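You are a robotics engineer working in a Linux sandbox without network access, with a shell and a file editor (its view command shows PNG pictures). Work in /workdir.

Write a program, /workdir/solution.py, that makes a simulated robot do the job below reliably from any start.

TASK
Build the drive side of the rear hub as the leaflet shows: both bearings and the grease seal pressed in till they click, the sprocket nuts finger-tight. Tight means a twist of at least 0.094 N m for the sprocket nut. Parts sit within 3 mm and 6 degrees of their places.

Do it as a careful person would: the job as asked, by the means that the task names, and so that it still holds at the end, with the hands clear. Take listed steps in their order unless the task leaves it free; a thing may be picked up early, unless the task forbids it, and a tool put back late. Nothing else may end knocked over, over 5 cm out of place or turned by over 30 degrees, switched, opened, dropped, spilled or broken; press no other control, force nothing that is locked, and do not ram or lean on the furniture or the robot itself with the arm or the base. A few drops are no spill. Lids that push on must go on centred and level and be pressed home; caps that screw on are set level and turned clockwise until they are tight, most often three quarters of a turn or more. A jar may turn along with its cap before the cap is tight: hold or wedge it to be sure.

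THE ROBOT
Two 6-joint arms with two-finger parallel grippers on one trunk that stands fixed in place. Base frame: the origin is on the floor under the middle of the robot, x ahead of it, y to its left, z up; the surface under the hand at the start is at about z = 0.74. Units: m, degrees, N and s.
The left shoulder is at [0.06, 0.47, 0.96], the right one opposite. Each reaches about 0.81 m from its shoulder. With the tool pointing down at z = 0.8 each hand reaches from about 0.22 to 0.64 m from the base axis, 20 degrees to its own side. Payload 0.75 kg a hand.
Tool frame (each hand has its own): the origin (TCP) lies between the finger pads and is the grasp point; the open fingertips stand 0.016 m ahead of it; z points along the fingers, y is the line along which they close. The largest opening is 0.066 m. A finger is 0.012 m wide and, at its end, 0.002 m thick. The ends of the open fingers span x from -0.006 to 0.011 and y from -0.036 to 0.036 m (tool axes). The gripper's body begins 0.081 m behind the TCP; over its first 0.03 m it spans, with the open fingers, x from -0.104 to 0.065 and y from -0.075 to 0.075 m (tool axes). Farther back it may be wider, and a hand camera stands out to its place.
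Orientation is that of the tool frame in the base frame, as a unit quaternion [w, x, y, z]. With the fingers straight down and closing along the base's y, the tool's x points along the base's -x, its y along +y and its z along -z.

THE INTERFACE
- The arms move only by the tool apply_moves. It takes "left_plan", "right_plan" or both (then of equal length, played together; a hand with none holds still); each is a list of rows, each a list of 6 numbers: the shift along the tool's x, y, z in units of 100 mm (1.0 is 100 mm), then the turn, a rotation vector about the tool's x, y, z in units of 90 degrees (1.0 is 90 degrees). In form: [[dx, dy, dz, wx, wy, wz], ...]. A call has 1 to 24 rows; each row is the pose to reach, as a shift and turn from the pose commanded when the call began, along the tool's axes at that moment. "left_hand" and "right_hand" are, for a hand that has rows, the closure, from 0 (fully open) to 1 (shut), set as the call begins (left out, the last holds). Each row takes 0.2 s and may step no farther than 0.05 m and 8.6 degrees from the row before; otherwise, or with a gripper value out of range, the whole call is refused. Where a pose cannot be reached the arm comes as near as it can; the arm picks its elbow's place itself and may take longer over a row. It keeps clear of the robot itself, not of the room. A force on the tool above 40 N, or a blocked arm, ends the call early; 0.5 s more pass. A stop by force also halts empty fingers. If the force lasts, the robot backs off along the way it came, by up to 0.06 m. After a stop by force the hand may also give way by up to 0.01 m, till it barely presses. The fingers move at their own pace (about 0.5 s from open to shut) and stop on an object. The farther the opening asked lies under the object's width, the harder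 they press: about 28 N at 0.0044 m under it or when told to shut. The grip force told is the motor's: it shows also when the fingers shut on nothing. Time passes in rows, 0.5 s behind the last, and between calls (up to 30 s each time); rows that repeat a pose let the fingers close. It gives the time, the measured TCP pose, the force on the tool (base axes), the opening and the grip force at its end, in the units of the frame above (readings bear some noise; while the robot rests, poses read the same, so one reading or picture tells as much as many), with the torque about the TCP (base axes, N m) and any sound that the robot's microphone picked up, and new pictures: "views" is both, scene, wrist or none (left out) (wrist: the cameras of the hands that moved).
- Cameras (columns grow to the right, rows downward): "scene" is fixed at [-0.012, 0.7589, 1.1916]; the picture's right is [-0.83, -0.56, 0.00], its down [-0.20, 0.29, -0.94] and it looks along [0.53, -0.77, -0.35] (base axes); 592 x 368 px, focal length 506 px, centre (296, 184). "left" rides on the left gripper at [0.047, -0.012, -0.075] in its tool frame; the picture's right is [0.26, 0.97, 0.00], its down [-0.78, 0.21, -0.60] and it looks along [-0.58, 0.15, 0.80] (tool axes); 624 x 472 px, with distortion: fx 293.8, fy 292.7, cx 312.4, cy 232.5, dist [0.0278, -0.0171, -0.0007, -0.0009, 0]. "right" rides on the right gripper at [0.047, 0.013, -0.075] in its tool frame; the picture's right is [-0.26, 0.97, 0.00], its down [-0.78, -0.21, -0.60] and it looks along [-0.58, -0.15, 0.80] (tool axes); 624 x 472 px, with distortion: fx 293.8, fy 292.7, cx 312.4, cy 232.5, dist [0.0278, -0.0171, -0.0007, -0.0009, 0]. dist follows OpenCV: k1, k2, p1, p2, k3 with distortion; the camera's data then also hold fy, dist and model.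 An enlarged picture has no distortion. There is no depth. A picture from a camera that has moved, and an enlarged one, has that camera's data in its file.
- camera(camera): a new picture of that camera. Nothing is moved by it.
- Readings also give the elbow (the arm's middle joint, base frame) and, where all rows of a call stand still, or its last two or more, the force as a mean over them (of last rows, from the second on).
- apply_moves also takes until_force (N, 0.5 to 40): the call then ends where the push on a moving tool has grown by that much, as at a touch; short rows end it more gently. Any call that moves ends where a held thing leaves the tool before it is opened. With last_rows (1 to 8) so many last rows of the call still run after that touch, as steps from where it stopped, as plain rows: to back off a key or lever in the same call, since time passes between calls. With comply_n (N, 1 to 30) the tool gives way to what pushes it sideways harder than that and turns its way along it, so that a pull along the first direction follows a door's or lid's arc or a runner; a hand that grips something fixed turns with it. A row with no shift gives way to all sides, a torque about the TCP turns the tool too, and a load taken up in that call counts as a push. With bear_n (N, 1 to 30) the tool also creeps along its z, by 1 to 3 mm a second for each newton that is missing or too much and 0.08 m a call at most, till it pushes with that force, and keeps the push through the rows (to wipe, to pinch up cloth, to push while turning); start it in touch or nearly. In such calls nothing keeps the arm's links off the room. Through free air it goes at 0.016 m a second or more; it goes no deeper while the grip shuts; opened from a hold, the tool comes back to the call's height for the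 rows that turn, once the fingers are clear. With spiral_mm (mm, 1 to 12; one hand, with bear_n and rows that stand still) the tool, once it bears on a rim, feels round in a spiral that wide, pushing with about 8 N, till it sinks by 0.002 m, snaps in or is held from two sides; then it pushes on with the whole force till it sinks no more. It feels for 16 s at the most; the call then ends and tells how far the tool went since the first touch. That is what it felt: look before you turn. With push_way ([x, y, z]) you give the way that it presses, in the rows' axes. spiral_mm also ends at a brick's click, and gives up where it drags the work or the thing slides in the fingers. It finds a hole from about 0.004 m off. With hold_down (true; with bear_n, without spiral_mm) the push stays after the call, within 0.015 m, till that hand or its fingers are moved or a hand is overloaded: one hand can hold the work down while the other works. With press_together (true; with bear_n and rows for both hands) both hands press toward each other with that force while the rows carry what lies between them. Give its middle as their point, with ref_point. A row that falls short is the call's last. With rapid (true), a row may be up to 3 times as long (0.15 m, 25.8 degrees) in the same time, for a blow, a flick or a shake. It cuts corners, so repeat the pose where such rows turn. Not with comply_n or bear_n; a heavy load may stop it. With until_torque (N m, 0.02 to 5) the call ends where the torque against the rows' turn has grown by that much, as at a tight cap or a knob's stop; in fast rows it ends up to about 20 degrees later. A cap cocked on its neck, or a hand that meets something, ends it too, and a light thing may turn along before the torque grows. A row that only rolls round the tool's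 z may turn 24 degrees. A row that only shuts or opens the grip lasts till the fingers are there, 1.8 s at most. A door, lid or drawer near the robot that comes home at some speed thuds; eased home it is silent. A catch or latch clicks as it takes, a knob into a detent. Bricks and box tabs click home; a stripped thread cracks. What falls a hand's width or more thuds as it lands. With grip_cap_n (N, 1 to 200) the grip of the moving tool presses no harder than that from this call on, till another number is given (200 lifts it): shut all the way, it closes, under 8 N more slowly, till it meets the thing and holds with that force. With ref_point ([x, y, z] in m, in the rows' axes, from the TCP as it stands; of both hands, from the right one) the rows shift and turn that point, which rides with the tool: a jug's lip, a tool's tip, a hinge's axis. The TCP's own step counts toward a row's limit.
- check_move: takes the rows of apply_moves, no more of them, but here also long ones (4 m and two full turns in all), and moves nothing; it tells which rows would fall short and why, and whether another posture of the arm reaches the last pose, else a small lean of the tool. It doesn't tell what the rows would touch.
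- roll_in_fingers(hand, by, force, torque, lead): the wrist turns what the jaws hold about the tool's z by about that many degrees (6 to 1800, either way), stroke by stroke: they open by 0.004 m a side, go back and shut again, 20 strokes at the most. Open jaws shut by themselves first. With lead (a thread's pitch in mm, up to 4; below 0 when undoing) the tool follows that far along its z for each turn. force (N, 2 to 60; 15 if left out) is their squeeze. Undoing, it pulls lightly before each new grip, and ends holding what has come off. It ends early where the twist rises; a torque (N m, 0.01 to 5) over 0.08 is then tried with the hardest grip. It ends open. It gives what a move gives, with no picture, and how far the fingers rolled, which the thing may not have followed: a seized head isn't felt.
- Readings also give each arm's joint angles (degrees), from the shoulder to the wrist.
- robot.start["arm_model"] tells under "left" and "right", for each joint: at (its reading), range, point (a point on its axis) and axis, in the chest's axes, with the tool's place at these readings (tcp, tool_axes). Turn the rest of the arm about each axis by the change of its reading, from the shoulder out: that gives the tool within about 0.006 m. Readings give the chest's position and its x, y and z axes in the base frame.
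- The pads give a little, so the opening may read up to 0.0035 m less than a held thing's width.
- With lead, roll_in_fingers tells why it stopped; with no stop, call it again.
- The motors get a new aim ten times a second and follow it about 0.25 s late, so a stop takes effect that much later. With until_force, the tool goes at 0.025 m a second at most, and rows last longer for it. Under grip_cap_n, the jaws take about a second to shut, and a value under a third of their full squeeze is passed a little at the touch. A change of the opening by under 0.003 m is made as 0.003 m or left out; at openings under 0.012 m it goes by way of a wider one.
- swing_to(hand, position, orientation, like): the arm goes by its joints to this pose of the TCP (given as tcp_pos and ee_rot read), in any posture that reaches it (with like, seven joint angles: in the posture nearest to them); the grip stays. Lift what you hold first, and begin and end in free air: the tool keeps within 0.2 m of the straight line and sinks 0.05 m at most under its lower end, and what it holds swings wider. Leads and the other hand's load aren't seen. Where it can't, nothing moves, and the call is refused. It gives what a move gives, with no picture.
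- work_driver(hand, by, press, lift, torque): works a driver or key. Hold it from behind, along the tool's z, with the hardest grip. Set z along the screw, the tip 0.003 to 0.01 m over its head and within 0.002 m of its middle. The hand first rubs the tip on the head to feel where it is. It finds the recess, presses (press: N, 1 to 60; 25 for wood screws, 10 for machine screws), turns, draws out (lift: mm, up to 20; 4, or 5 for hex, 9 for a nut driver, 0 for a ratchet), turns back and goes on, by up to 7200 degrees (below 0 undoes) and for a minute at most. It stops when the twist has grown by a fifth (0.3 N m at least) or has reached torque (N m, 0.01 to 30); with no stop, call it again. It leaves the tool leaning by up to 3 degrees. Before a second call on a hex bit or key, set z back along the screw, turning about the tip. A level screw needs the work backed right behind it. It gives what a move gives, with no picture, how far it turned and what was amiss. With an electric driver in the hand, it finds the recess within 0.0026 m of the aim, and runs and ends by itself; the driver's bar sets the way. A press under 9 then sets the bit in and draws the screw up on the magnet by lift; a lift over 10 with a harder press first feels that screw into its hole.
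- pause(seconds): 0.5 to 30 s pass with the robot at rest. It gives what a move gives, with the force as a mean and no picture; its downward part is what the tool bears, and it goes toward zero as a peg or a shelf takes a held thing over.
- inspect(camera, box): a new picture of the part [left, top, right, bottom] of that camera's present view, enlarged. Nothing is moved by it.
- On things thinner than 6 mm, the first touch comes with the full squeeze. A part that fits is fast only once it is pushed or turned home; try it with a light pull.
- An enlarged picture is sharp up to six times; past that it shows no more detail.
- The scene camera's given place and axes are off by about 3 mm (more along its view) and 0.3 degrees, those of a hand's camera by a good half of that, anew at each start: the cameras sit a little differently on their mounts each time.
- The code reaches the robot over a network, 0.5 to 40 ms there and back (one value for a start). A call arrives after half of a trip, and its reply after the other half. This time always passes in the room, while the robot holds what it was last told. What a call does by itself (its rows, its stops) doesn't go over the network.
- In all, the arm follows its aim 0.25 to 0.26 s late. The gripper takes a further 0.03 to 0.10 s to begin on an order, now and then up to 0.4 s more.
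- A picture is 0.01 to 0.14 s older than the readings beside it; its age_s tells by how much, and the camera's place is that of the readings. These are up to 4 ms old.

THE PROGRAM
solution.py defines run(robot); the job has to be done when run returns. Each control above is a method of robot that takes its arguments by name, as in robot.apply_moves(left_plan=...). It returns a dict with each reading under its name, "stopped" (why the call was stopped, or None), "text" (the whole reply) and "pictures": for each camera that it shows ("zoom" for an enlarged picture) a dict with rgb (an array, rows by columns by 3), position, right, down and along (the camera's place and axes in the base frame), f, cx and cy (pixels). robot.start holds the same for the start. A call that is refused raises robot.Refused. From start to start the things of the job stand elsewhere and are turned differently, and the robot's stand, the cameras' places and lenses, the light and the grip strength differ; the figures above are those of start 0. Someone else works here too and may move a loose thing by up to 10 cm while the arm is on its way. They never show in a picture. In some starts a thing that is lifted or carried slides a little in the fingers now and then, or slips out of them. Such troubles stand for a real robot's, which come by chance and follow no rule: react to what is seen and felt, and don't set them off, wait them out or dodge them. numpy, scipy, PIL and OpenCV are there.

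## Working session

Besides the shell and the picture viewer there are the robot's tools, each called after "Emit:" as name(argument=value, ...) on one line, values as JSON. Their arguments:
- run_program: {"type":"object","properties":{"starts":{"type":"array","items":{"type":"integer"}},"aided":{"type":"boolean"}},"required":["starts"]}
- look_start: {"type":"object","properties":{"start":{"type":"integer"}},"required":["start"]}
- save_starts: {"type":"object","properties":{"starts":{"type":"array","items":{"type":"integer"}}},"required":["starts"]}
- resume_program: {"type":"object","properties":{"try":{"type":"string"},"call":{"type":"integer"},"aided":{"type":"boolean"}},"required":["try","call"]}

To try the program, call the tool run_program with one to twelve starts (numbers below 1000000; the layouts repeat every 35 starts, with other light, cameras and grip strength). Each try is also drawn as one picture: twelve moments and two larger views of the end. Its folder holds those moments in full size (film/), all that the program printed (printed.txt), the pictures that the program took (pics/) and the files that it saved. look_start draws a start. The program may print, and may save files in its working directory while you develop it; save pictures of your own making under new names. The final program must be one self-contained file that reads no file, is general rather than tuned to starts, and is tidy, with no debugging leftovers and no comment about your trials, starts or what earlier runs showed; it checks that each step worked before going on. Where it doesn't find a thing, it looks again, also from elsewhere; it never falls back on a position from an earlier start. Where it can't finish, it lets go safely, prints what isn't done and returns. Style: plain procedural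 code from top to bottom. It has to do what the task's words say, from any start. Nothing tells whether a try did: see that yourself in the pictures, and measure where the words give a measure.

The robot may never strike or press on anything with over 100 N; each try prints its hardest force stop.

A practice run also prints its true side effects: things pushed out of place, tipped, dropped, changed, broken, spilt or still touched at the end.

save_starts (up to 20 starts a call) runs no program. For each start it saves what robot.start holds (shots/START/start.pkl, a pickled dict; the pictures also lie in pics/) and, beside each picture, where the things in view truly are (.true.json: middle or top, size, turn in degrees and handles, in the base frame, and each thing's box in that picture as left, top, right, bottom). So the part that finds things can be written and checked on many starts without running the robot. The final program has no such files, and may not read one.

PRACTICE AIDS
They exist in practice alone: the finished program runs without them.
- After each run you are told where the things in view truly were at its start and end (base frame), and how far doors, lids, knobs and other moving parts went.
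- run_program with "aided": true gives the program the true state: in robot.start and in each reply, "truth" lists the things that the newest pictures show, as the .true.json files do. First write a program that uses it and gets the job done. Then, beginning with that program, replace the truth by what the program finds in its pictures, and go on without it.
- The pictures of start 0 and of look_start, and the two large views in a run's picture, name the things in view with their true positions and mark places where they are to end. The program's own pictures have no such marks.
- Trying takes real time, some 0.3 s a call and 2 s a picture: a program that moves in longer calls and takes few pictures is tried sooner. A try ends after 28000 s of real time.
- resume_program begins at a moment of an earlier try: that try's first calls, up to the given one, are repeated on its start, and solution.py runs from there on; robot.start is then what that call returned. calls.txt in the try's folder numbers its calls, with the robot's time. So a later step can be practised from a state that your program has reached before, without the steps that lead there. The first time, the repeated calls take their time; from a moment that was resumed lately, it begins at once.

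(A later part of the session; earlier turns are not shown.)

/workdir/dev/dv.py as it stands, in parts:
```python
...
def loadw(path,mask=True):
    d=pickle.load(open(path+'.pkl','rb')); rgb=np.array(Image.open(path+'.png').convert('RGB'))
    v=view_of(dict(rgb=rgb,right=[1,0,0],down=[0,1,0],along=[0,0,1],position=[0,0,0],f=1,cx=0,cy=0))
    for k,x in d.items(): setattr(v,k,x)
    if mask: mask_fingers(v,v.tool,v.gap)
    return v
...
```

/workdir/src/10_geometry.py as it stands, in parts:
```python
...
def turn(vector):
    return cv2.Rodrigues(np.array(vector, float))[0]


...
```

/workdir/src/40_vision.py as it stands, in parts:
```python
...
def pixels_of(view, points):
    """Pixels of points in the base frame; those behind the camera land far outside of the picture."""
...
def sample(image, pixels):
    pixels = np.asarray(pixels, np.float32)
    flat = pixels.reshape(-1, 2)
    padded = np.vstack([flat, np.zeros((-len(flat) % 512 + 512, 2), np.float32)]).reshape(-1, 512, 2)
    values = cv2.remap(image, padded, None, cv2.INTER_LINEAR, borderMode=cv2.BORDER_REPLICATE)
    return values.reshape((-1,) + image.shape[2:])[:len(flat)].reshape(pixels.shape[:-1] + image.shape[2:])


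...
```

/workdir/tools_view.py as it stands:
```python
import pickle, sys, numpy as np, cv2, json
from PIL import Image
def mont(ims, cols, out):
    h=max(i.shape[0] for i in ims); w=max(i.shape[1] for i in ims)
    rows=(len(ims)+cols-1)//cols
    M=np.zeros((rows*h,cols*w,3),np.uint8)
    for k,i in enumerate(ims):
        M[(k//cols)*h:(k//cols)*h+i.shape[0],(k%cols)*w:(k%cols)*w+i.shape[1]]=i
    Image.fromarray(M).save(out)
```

View /workdir/pics/m.png

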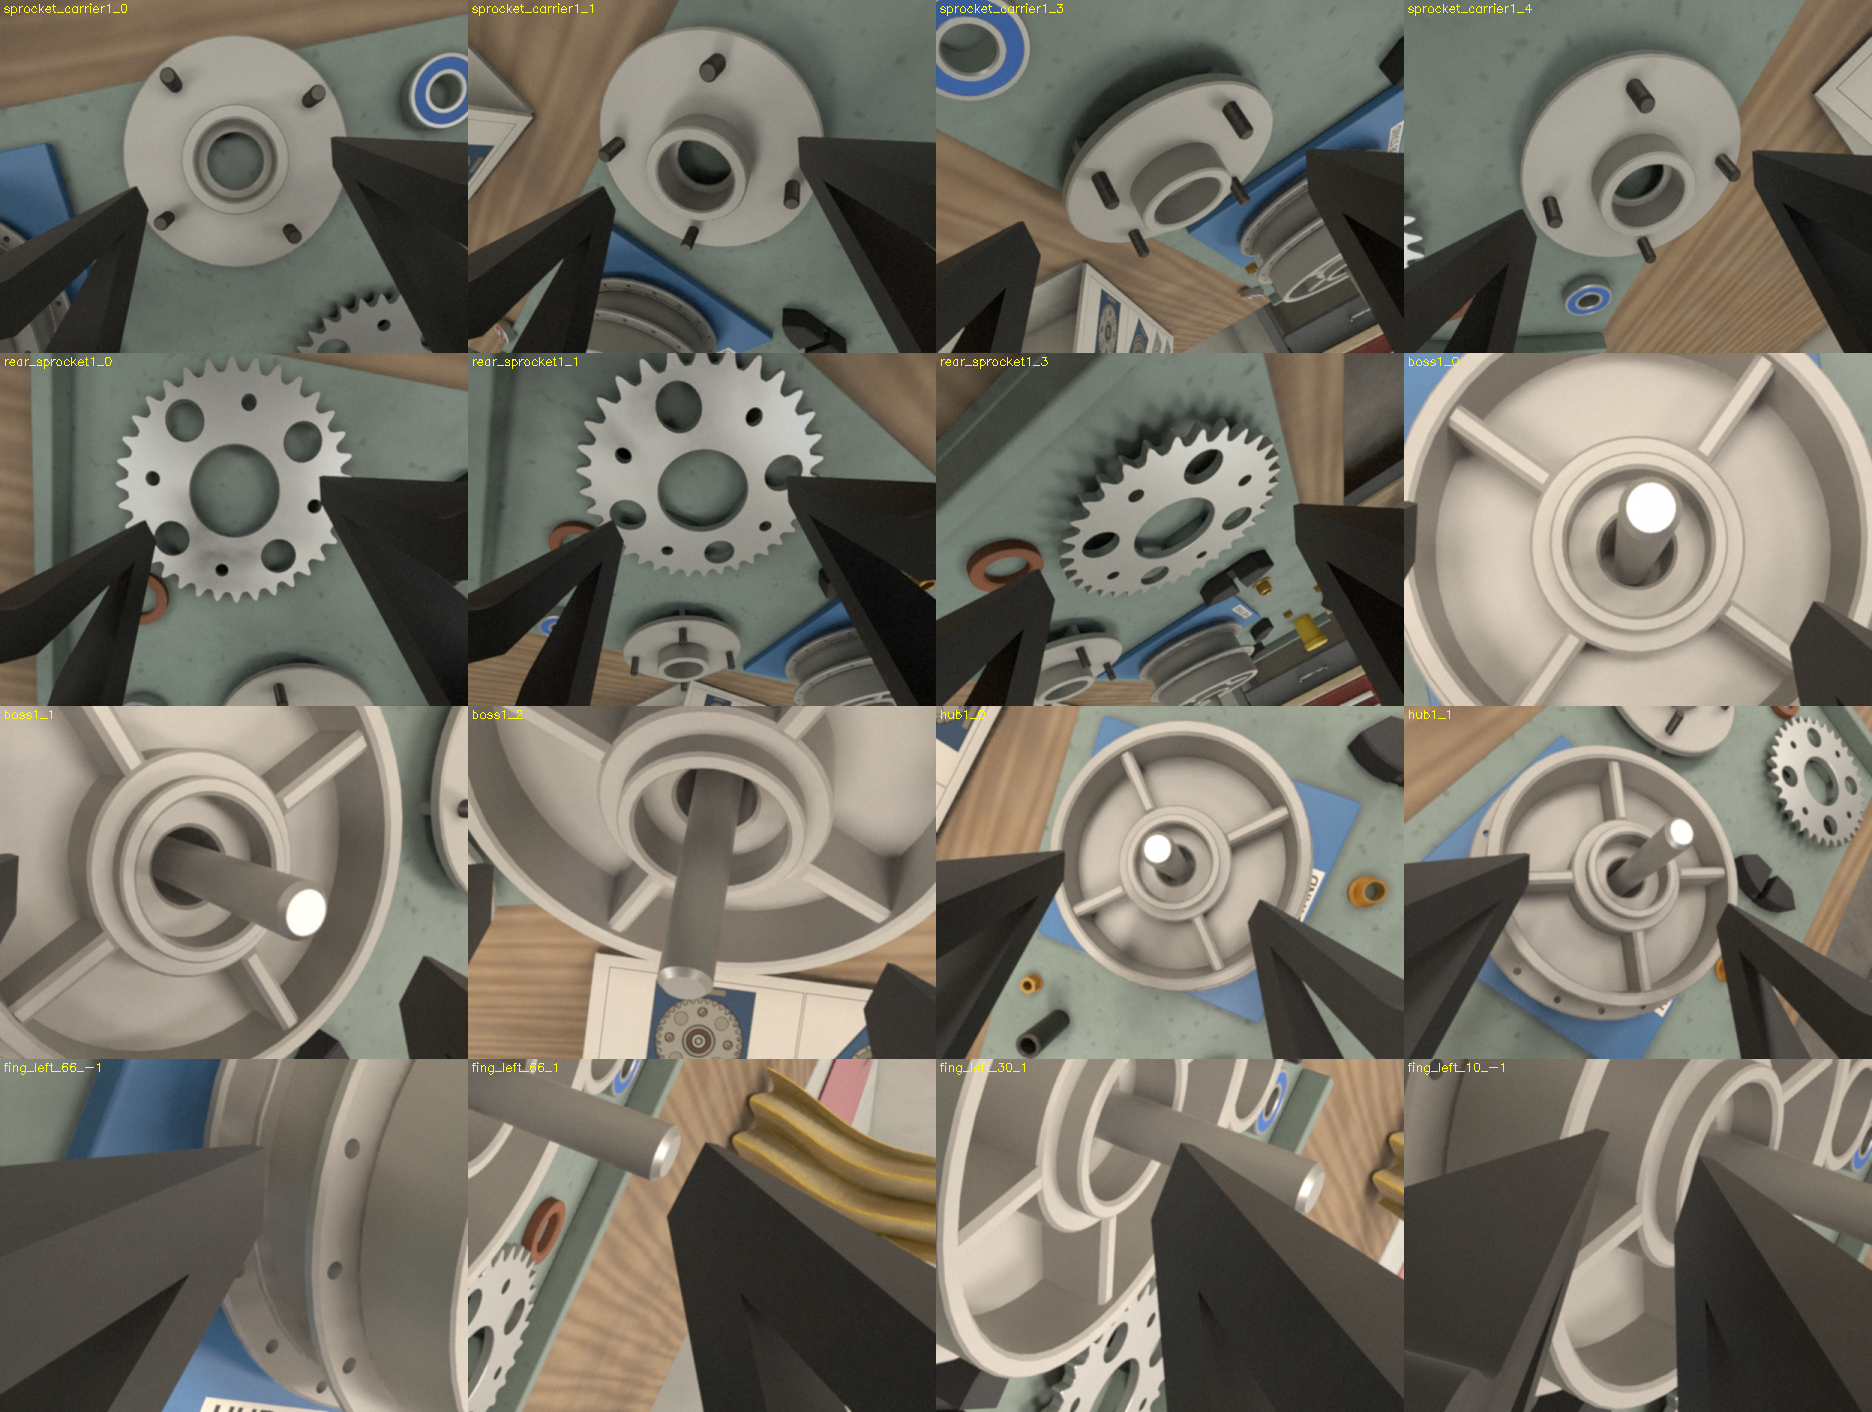

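```bash
cd /workdir; cat > /tmp/t.py <<'EOF'
import sys; sys.path.insert(0,'/workdir/dev')
from dv import *
def ortho(v,c,z,half,res,yaw=0):
    s=np.arange(-half,half,res); X,Y=np.meshgrid(s,-s); P=np.dstack([X,Y,0*X])@turn(UP*yaw).T+[c[0],c[1],z]
    im=sample(v.rgb,pixels_of(v,P)); im=(255*np.clip(im/np.percentile(im,85),0,1)**0.6).astype(np.uint8)
    for g in np.arange(-0.1,0.1,0.01):
        k=int(round((g+half)/res))
        if 0<=k<len(s): im[k,::6]=(255,0,0); im[::6,k]=(255,0,0)
    return im
ims=[]
v=loadw('/workdir/runs/015_start5/cush_rubber1_0'); ims.append(ortho(v,v.c,0.770,0.045,0.00015,91*DEG)); print(v.c)
for n in ('015_start5/cush_rubber1_1','015_start5/cush_rubber2_2'):
    v=loadw('/workdir/runs/'+n); ims.append((255*np.clip(v.rgb/np.percentile(v.rgb,85),0,1)**0.6).astype(np.uint8)[:,12:612])
mont(ims,3,'/workdir/pics/m.png')
EOF
python3 /tmp/t.py
```

```text
[ 0.47  -0.119  0.759]
```

View /workdir/pics/m.png

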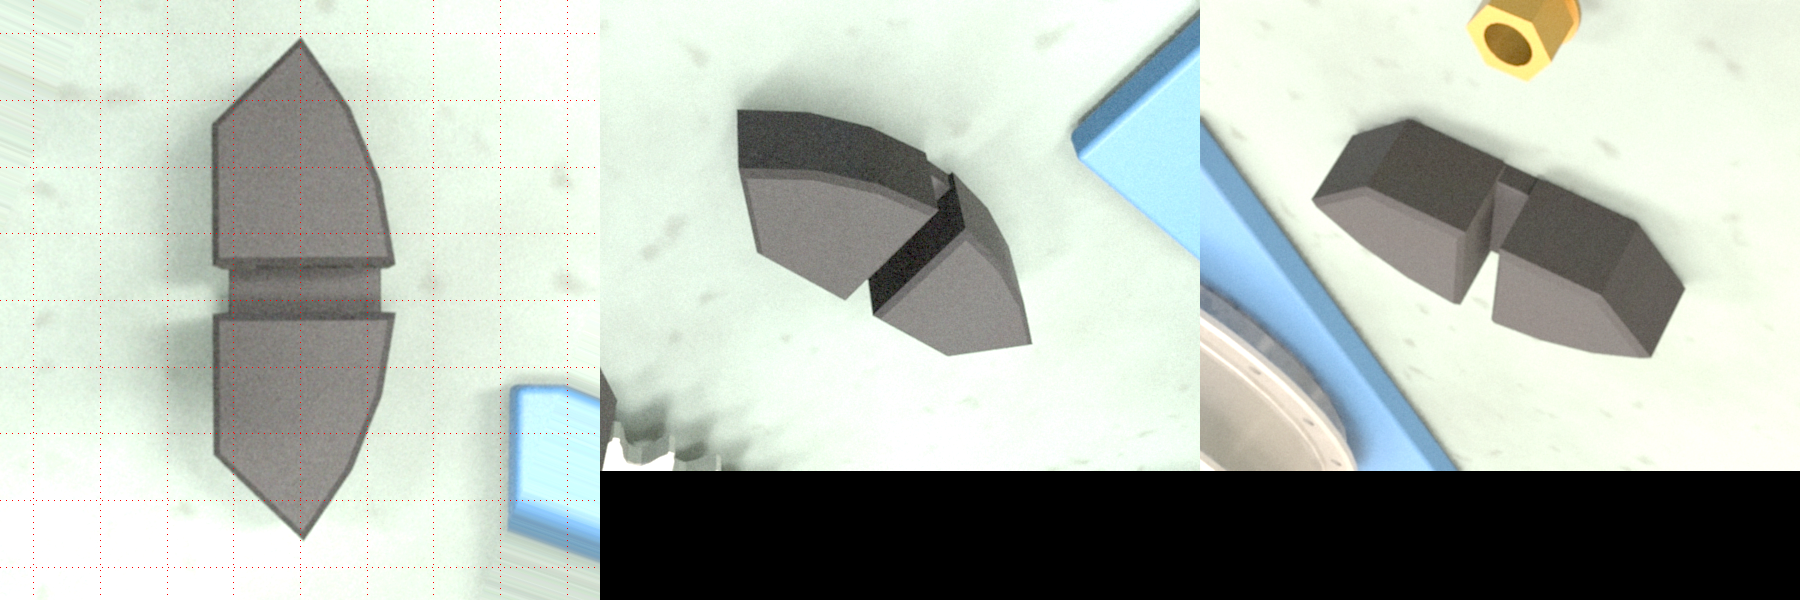

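```bash
cd /workdir && ls && wc -l src/*.py dev/*.py && ls runs | tail -8
```

```text
__pycache__
dev
pics
runs
shots
solution.py
src
start0
tools_view.py
   83 src/10_geometry.py
  158 src/20_shapes.py
   42 src/30_hand_shape.py
  179 src/40_vision.py
   21 src/45_parts.py
   88 src/50_arm.py
  193 src/60_motion.py
  156 src/70_looking.py
   44 dev/ba.py
   19 dev/cam.py
   37 dev/dv.py
   52 dev/explib.py
   11 dev/hubmodel.py
   26 dev/kin.py
    9 dev/m.py
   17 dev/prof.py
   10 dev/xl.py
 1145 total
010_start0
011_start0
011_start7
012_start0
013_start0
014_start0
015_start0
015_start5
```

```bash
cd /workdir && cat src/10_geometry.py src/20_shapes.py src/30_hand_shape.py
```

```text
import itertools
import math
from types import SimpleNamespace

import cv2
import numpy as np
from scipy.spatial.transform import Rotation

MM = 0.001
DEG = math.pi / 180
UP = np.array([0.0, 0.0, 1.0])


# ---------------------------------------------------------------- poses (4 x 4 matrices)

def unit(v):
    v = np.asarray(v, float)
    return v / (np.linalg.norm(v, axis=-1, keepdims=True) + 1e-12)


def turn(vector):
    return cv2.Rodrigues(np.array(vector, float))[0]


def turn_vector(rotation):
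    return Rotation.from_matrix(rotation).as_rotvec()


def pose_of(position=(0, 0, 0), rotation=None):
    pose = np.eye(4)
    pose[:3, 3] = position
    if rotation is not None:
        pose[:3, :3] = rotation
    return pose


def inverse(pose):
    return pose_of(-pose[:3, :3].T @ pose[:3, 3], pose[:3, :3].T)


def carry(pose, points):
    return np.asarray(points) @ pose[:3, :3].T + pose[:3, 3]


def shifted(pose, shift):
    return pose_of(pose[:3, 3] + shift, pose[:3, :3])


def nudged(pose, step):
    """The pose shifted by step[:3] and turned about its own origin by step[3:], in outer axes."""
    return pose_of(pose[:3, 3] + step[:3], turn(step[3:]) @ pose[:3, :3])


def step_between(start, end):
    return np.r_[end[:3, 3] - start[:3, 3], turn_vector(end[:3, :3] @ start[:3, :3].T)]


def turn_onto(a, b):
    """The smallest rotation that takes direction a to direction b."""
    axis = np.cross(a, b)
    if np.linalg.norm(axis) < 1e-9:
        axis = np.cross(a, [0.6, 0.8, 0.1])
    return turn(unit(axis) * angle_between(a, b))


def angle_between(a, b):
    return math.atan2(np.linalg.norm(np.cross(a, b)), float(np.dot(a, b)))


def wrapped(angle, period=2 * math.pi):
    return (angle + period / 2) % period - period / 2


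def heading(angle):
    return np.array([math.cos(angle), math.sin(angle), 0.0])


def bearing_of(vector):
    return math.atan2(vector[1], vector[0])


def cross_matrix(v):
    return np.array([[0, -v[2], v[1]], [v[2], 0, -v[0]], [-v[1], v[0], 0]])


# ---------------------------------------------------------------- solids, given in millimetres

def lathe(profile, x=0.0, y=0.0, paint="grey"):
    """A solid of revolution; the (radius, height) corners run counter-clockwise."""
    corners = np.array(profile, float) * MM
    ahead = np.roll(corners, -1, 0)
    normals = unit((ahead - corners)[:, ::-1] * [1, -1])
    centre = np.array([x, y, 0.0]) * MM
    points, tangents, outward = [], [], []
    for (radius, height), normal in zip(corners, unit(normals + np.roll(normals, 1, 0))):
        if radius > 0:
            angles = np.linspace(0, 2 * math.pi, 48 if radius < 15 * MM else 96, endpoint=False)
            radial = np.c_[np.cos(angles), np.sin(angles), 0 * angles]
            points.append(centre + radius * radial + height * UP)
            tangents.append(np.cross(UP, radial))
            outward.append(normal[0] * radial + normal[1] * UP)
    return SimpleNamespace(round=True, corners=corners, ahead=ahead, normals=normals, centre=centre, paint=paint,
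                           points=np.vstack(points), tangents=np.vstack(tangents), outward=np.vstack(outward))


def prism(outline, bottom, top, paint="grey", spacing=2.0):
    """An upright prism; the (x, y) corners run counter-clockwise."""
    corners = np.array(outline, float) * MM
    ahead = np.roll(corners, -1, 0)
    normals = unit((ahead - corners)[:, ::-1] * [1, -1])
    bottom, top = bottom * MM, top * MM
    lines = []
    for a, b, normal, before in zip(corners, ahead, normals, np.roll(normals, 1, 0)):
        lines.append((np.r_[a, top], np.r_[b, top], np.r_[normal, 1]))
        lines.append((np.r_[a, bottom], np.r_[b, bottom], np.r_[normal, 0.5]))
        if normal @ before < 0.8:
            lines.append((np.r_[a, bottom], np.r_[a, top], np.r_[normal + before, 0]))
    points, tangents, outward = line_samples(lines, spacing * MM)
    return SimpleNamespace(round=False, corners=corners, ahead=ahead, normals=normals, bottom=bottom, top=top,
                           paint=paint, points=points, tangents=tangents, outward=outward)


def line_samples(lines, spacing):
    points, tangents, outward = [np.zeros((0, 3))], [np.zeros((0, 3))], [np.zeros((0, 3))]
    for a, b, normal in lines:
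        count = max(1, round(float(np.linalg.norm(b - a)) / spacing))
        points.append(a + (np.arange(count)[:, None] + 0.5) / count * (b - a))
        tangents.append(np.tile(unit(b - a), (count, 1)))
        outward.append(np.tile(unit(normal), (count, 1)))
    return np.vstack(points), np.vstack(tangents), np.vstack(outward)


def ring_profile(inner, outer, bottom, top, inner_chamfer, outer_chamfer):
    a, b = inner_chamfer, outer_chamfer
    return [(inner + a, bottom), (outer - b, bottom), (outer, bottom + b), (outer, top - b), (outer - b, top),
            (inner + a, top), (inner, top - a), (inner, bottom + a)]


def rectangle(x0, x1, y0, y1, angle=0.0):
    return np.array([(x0, y0), (x1, y0), (x1, y1), (x0, y1)]) @ turn(UP * angle)[:2, :2].T


def flank_lines(solid, eye):
    """Where the walls of a solid of revolution turn away from an eye."""
    eye = eye - solid.centre
    distance, towards = math.hypot(eye[0], eye[1]) + 1e-9, bearing_of(eye)
    lines = []
    for a, b, (n_r, n_z) in zip(solid.corners, solid.ahead, solid.normals):
        if abs(n_r) > 0.5 and a[0] > 0 and abs(b[1] - a[1]) > 2.5 * MM:
            cosine = (a[0] - n_z / n_r * (eye[2] - a[1])) / distance
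            if n_r > 0 and abs(cosine) < 1:
                for side in (-1, 1):
                    radial = heading(towards + side * math.acos(cosine))
                    lines.append((solid.centre + a[0] * radial + a[1] * UP, solid.centre + b[0] * radial + b[1] * UP,
                                  n_r * radial + n_z * UP))
    return lines


def first_hit(solid, starts, ways):
    """For each ray start + t * way the least t > 0 at which it meets the solid's skin, or infinity."""
    a, b = solid.corners, solid.ahead
    z0, dz = starts[:, 2:], ways[:, 2:] + 1e-12
    with np.errstate(divide="ignore", invalid="ignore"):
        if solid.round:
            flat, way = starts[:, :2] - solid.centre[:2], ways[:, :2]
            pp, pw, ww = ((u * v).sum(1, keepdims=True) for u, v in ((flat, flat), (flat, way), (way, way)))
            level = np.abs(b[:, 1] - a[:, 1]) < 1e-9
            t = (a[level, 1] - z0) / dz
            radius = np.sqrt(pp + 2 * pw * t + ww * t * t)
            hits = [np.where((radius - a[level, 0]) * (radius - b[level, 0]) <= 0, t, np.inf)]
            wall = ~level & (a[:, 0] + b[:, 0] > 0)
            a, b = a[wall], b[wall]
            slope = (b[:, 0] - a[:, 0]) / (b[:, 1] - a[:, 1])
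            r0, dr = a[:, 0] + slope * (z0 - a[:, 1]), slope * dz
            qa, qb, qc = ww - dr * dr, pw - r0 * dr, pp - r0 * r0
            root = np.sqrt(qb * qb - qa * qc)
            for t in ((-qb - root) / qa, (-qb + root) / qa):
                height = z0 + t * dz
                hits.append(np.where((height - a[:, 1]) * (height - b[:, 1]) <= 0, t, np.inf))
        else:
            side = b - a
            dx, dy = a[:, 0] - starts[:, :1], a[:, 1] - starts[:, 1:2]
            cross = ways[:, :1] * side[:, 1] - ways[:, 1:2] * side[:, 0]
            t = (dx * side[:, 1] - dy * side[:, 0]) / cross
            along = (dx * ways[:, 1:2] - dy * ways[:, :1]) / cross
            crossing = (along >= 0) & (along < 1)
            height = z0 + t * dz
            hits = [np.where(crossing & (height >= solid.bottom) & (height <= solid.top), t, np.inf)]
            for level in (solid.bottom, solid.top):
                cap = (level - z0) / dz
                hits.append(np.where((crossing & (t > cap)).sum(1, keepdims=True) % 2 == 1, cap, np.inf))
        hits = np.hstack(hits)
        return np.where(hits > 0, hits, np.inf).min(1)


def polygon_distance(solid, flat):
    """Signed distance of plane points to a solid's section."""
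    a, side = solid.corners, solid.ahead - solid.corners
    dx, dy = flat[:, :1] - a[:, 0], flat[:, 1:] - a[:, 1]
    along = np.clip((dx * side[:, 0] + dy * side[:, 1]) / ((side ** 2).sum(1) + 1e-18), 0, 1)
    squares = (dx - along * side[:, 0]) ** 2 + (dy - along * side[:, 1]) ** 2
    crossings = ((dy >= 0) != (dy >= side[:, 1])) & ((dx * side[:, 1] - dy * side[:, 0]) * side[:, 1] < 0)
    skin = (a[:, 0] + solid.ahead[:, 0] > 0) | (not solid.round)
    return np.sqrt(squares[:, skin].min(1)) * (1 - 2 * (crossings.sum(1) % 2))


def distance_to(solid, points):
    if solid.round:
        return polygon_distance(solid, np.c_[np.hypot(*(points - solid.centre).T[:2]), points[:, 2]])
    aside = polygon_distance(solid, points[:, :2])
    above = np.maximum(solid.bottom - points[:, 2], points[:, 2] - solid.top)
    return np.hypot(np.maximum(aside, 0), np.maximum(above, 0)) + np.minimum(np.maximum(aside, above), 0)


def clearance(clouds, radii, bodies, enough):
    """For each cloud of balls its least distance to the bodies (solids and a pose each), up to `enough`."""
    count, size = clouds.shape[:2]
    least = np.full(count, enough)
    points, radii = clouds.reshape(-1, 3), np.tile(radii, count)
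    order = np.argsort(points[:, 2] - radii)
    points, radii, owners = points[order], radii[order], order // size
    feet, reach = points[:, 2] - radii, radii + enough
    for solids, pose in bodies:
        for solid in solids:
            hull = carry(pose, solid.points)
            low, high = hull.min(0), hull.max(0)
            near = np.arange(np.searchsorted(feet, high[2] + enough))
            for axis in (1, 0):
                near = near[np.abs(points[near, axis] - (low + high)[axis] / 2) < (high - low)[axis] / 2 + reach[near]]
            if len(near):
                np.minimum.at(least, owners[near], distance_to(solid, carry(inverse(pose), points[near])) - radii[near])
    return least


def hidden_by(solids, points, eye):
    """Which points an eye cannot see for these solids (all in the solids' frame)."""
    hidden = np.zeros(len(points), bool)
    for solid in solids:
        rest = np.flatnonzero(~hidden)
        hidden[rest] = first_hit(solid, points[rest], eye - points[rest]) < 1
    return hidden


# Cross-sections of a finger in the tool's frame: z, least x, most x, inner y, outer y (from the finger's tip).
FINGER = np.array([(16, -3.5, 8.5, 0, 2), (0, -8, 12, 1, 8.5), (-20, -14.5, 16, 3, 16.5), (-36, -20, 20, 4.5, 23),
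                   (-43, -23, 26, 5.2, 25), (-52, -25, 28, 6, 26), (-72, -22, 22, 4, 25)]) * MM


def finger_sections(gap):
    """The corners of those cross-sections, by finger, section and corner."""
    return np.array([[[(x, side * (gap / 2 + y), z) for x in (x0, x1) for y in (y0, y1)]
                      for z, x0, x1, y0, y1 in FINGER] for side in (-1, 1)])


def mask_fingers(view, tool, gap):
    view.blind = np.zeros(view.rgb.shape[:2], np.uint8) if view.blind is None else view.blind
    margin = 2 * round(view.focal[0] * 0.008) + 1
    for finger in pixels_of(view, carry(tool, finger_sections(gap))):
        for near, far in zip(finger, finger[1:]):
            hull = cv2.convexHull(np.round(np.clip(np.vstack([near, far]), -9000, 9000)).astype(np.int32))
            cv2.fillConvexPoly(view.blind, hull, 1)
            cv2.polylines(view.blind, [hull], True, 1, margin)


def hand_balls():
    """Balls (x, y, z, radius) that fill one finger, measured from its tip's inner face, and the hand's body."""
    finger = []
    for z in np.array([16, 13.5, 11, 8, 4, 0, -5, -10, -16, -22, -29, -36, -43, -52, -62, -72]) * MM:
        x0, x1, y0, y1 = (np.interp(-z, -FINGER[:, 0], column) for column in FINGER.T[1:])
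        finger += [(x, y, z, max(0.0, -0.04 * z)) for x in np.linspace(x0, x1, 5) for y in (y0, y1)]
    body = [(x, y, z, 13) for x in (-16, 16) for y in np.linspace(-67, 67, 9) for z in (-86, -102)]
    body += [(56, y, -85, 18) for y in (-13, 0, 13)]
    body += [(x, y, z, 14) for x, z in ((-58, -118), (-75, -113), (-92, -108), (-102, -121)) for y in (-14, 0, 14)]
    body += [(0, 0, z, 45) for z in (-135, -170, -205)]
    return np.array(finger), np.array(body) * MM


FINGER_BALLS, BODY_BALLS = hand_balls()


def hand_cloud(gap):
    return np.vstack([FINGER_BALLS + [0, gap / 2, 0, 0], (FINGER_BALLS + [0, gap / 2, 0, 0]) * [1, -1, 1, 1],
                      BODY_BALLS])
```

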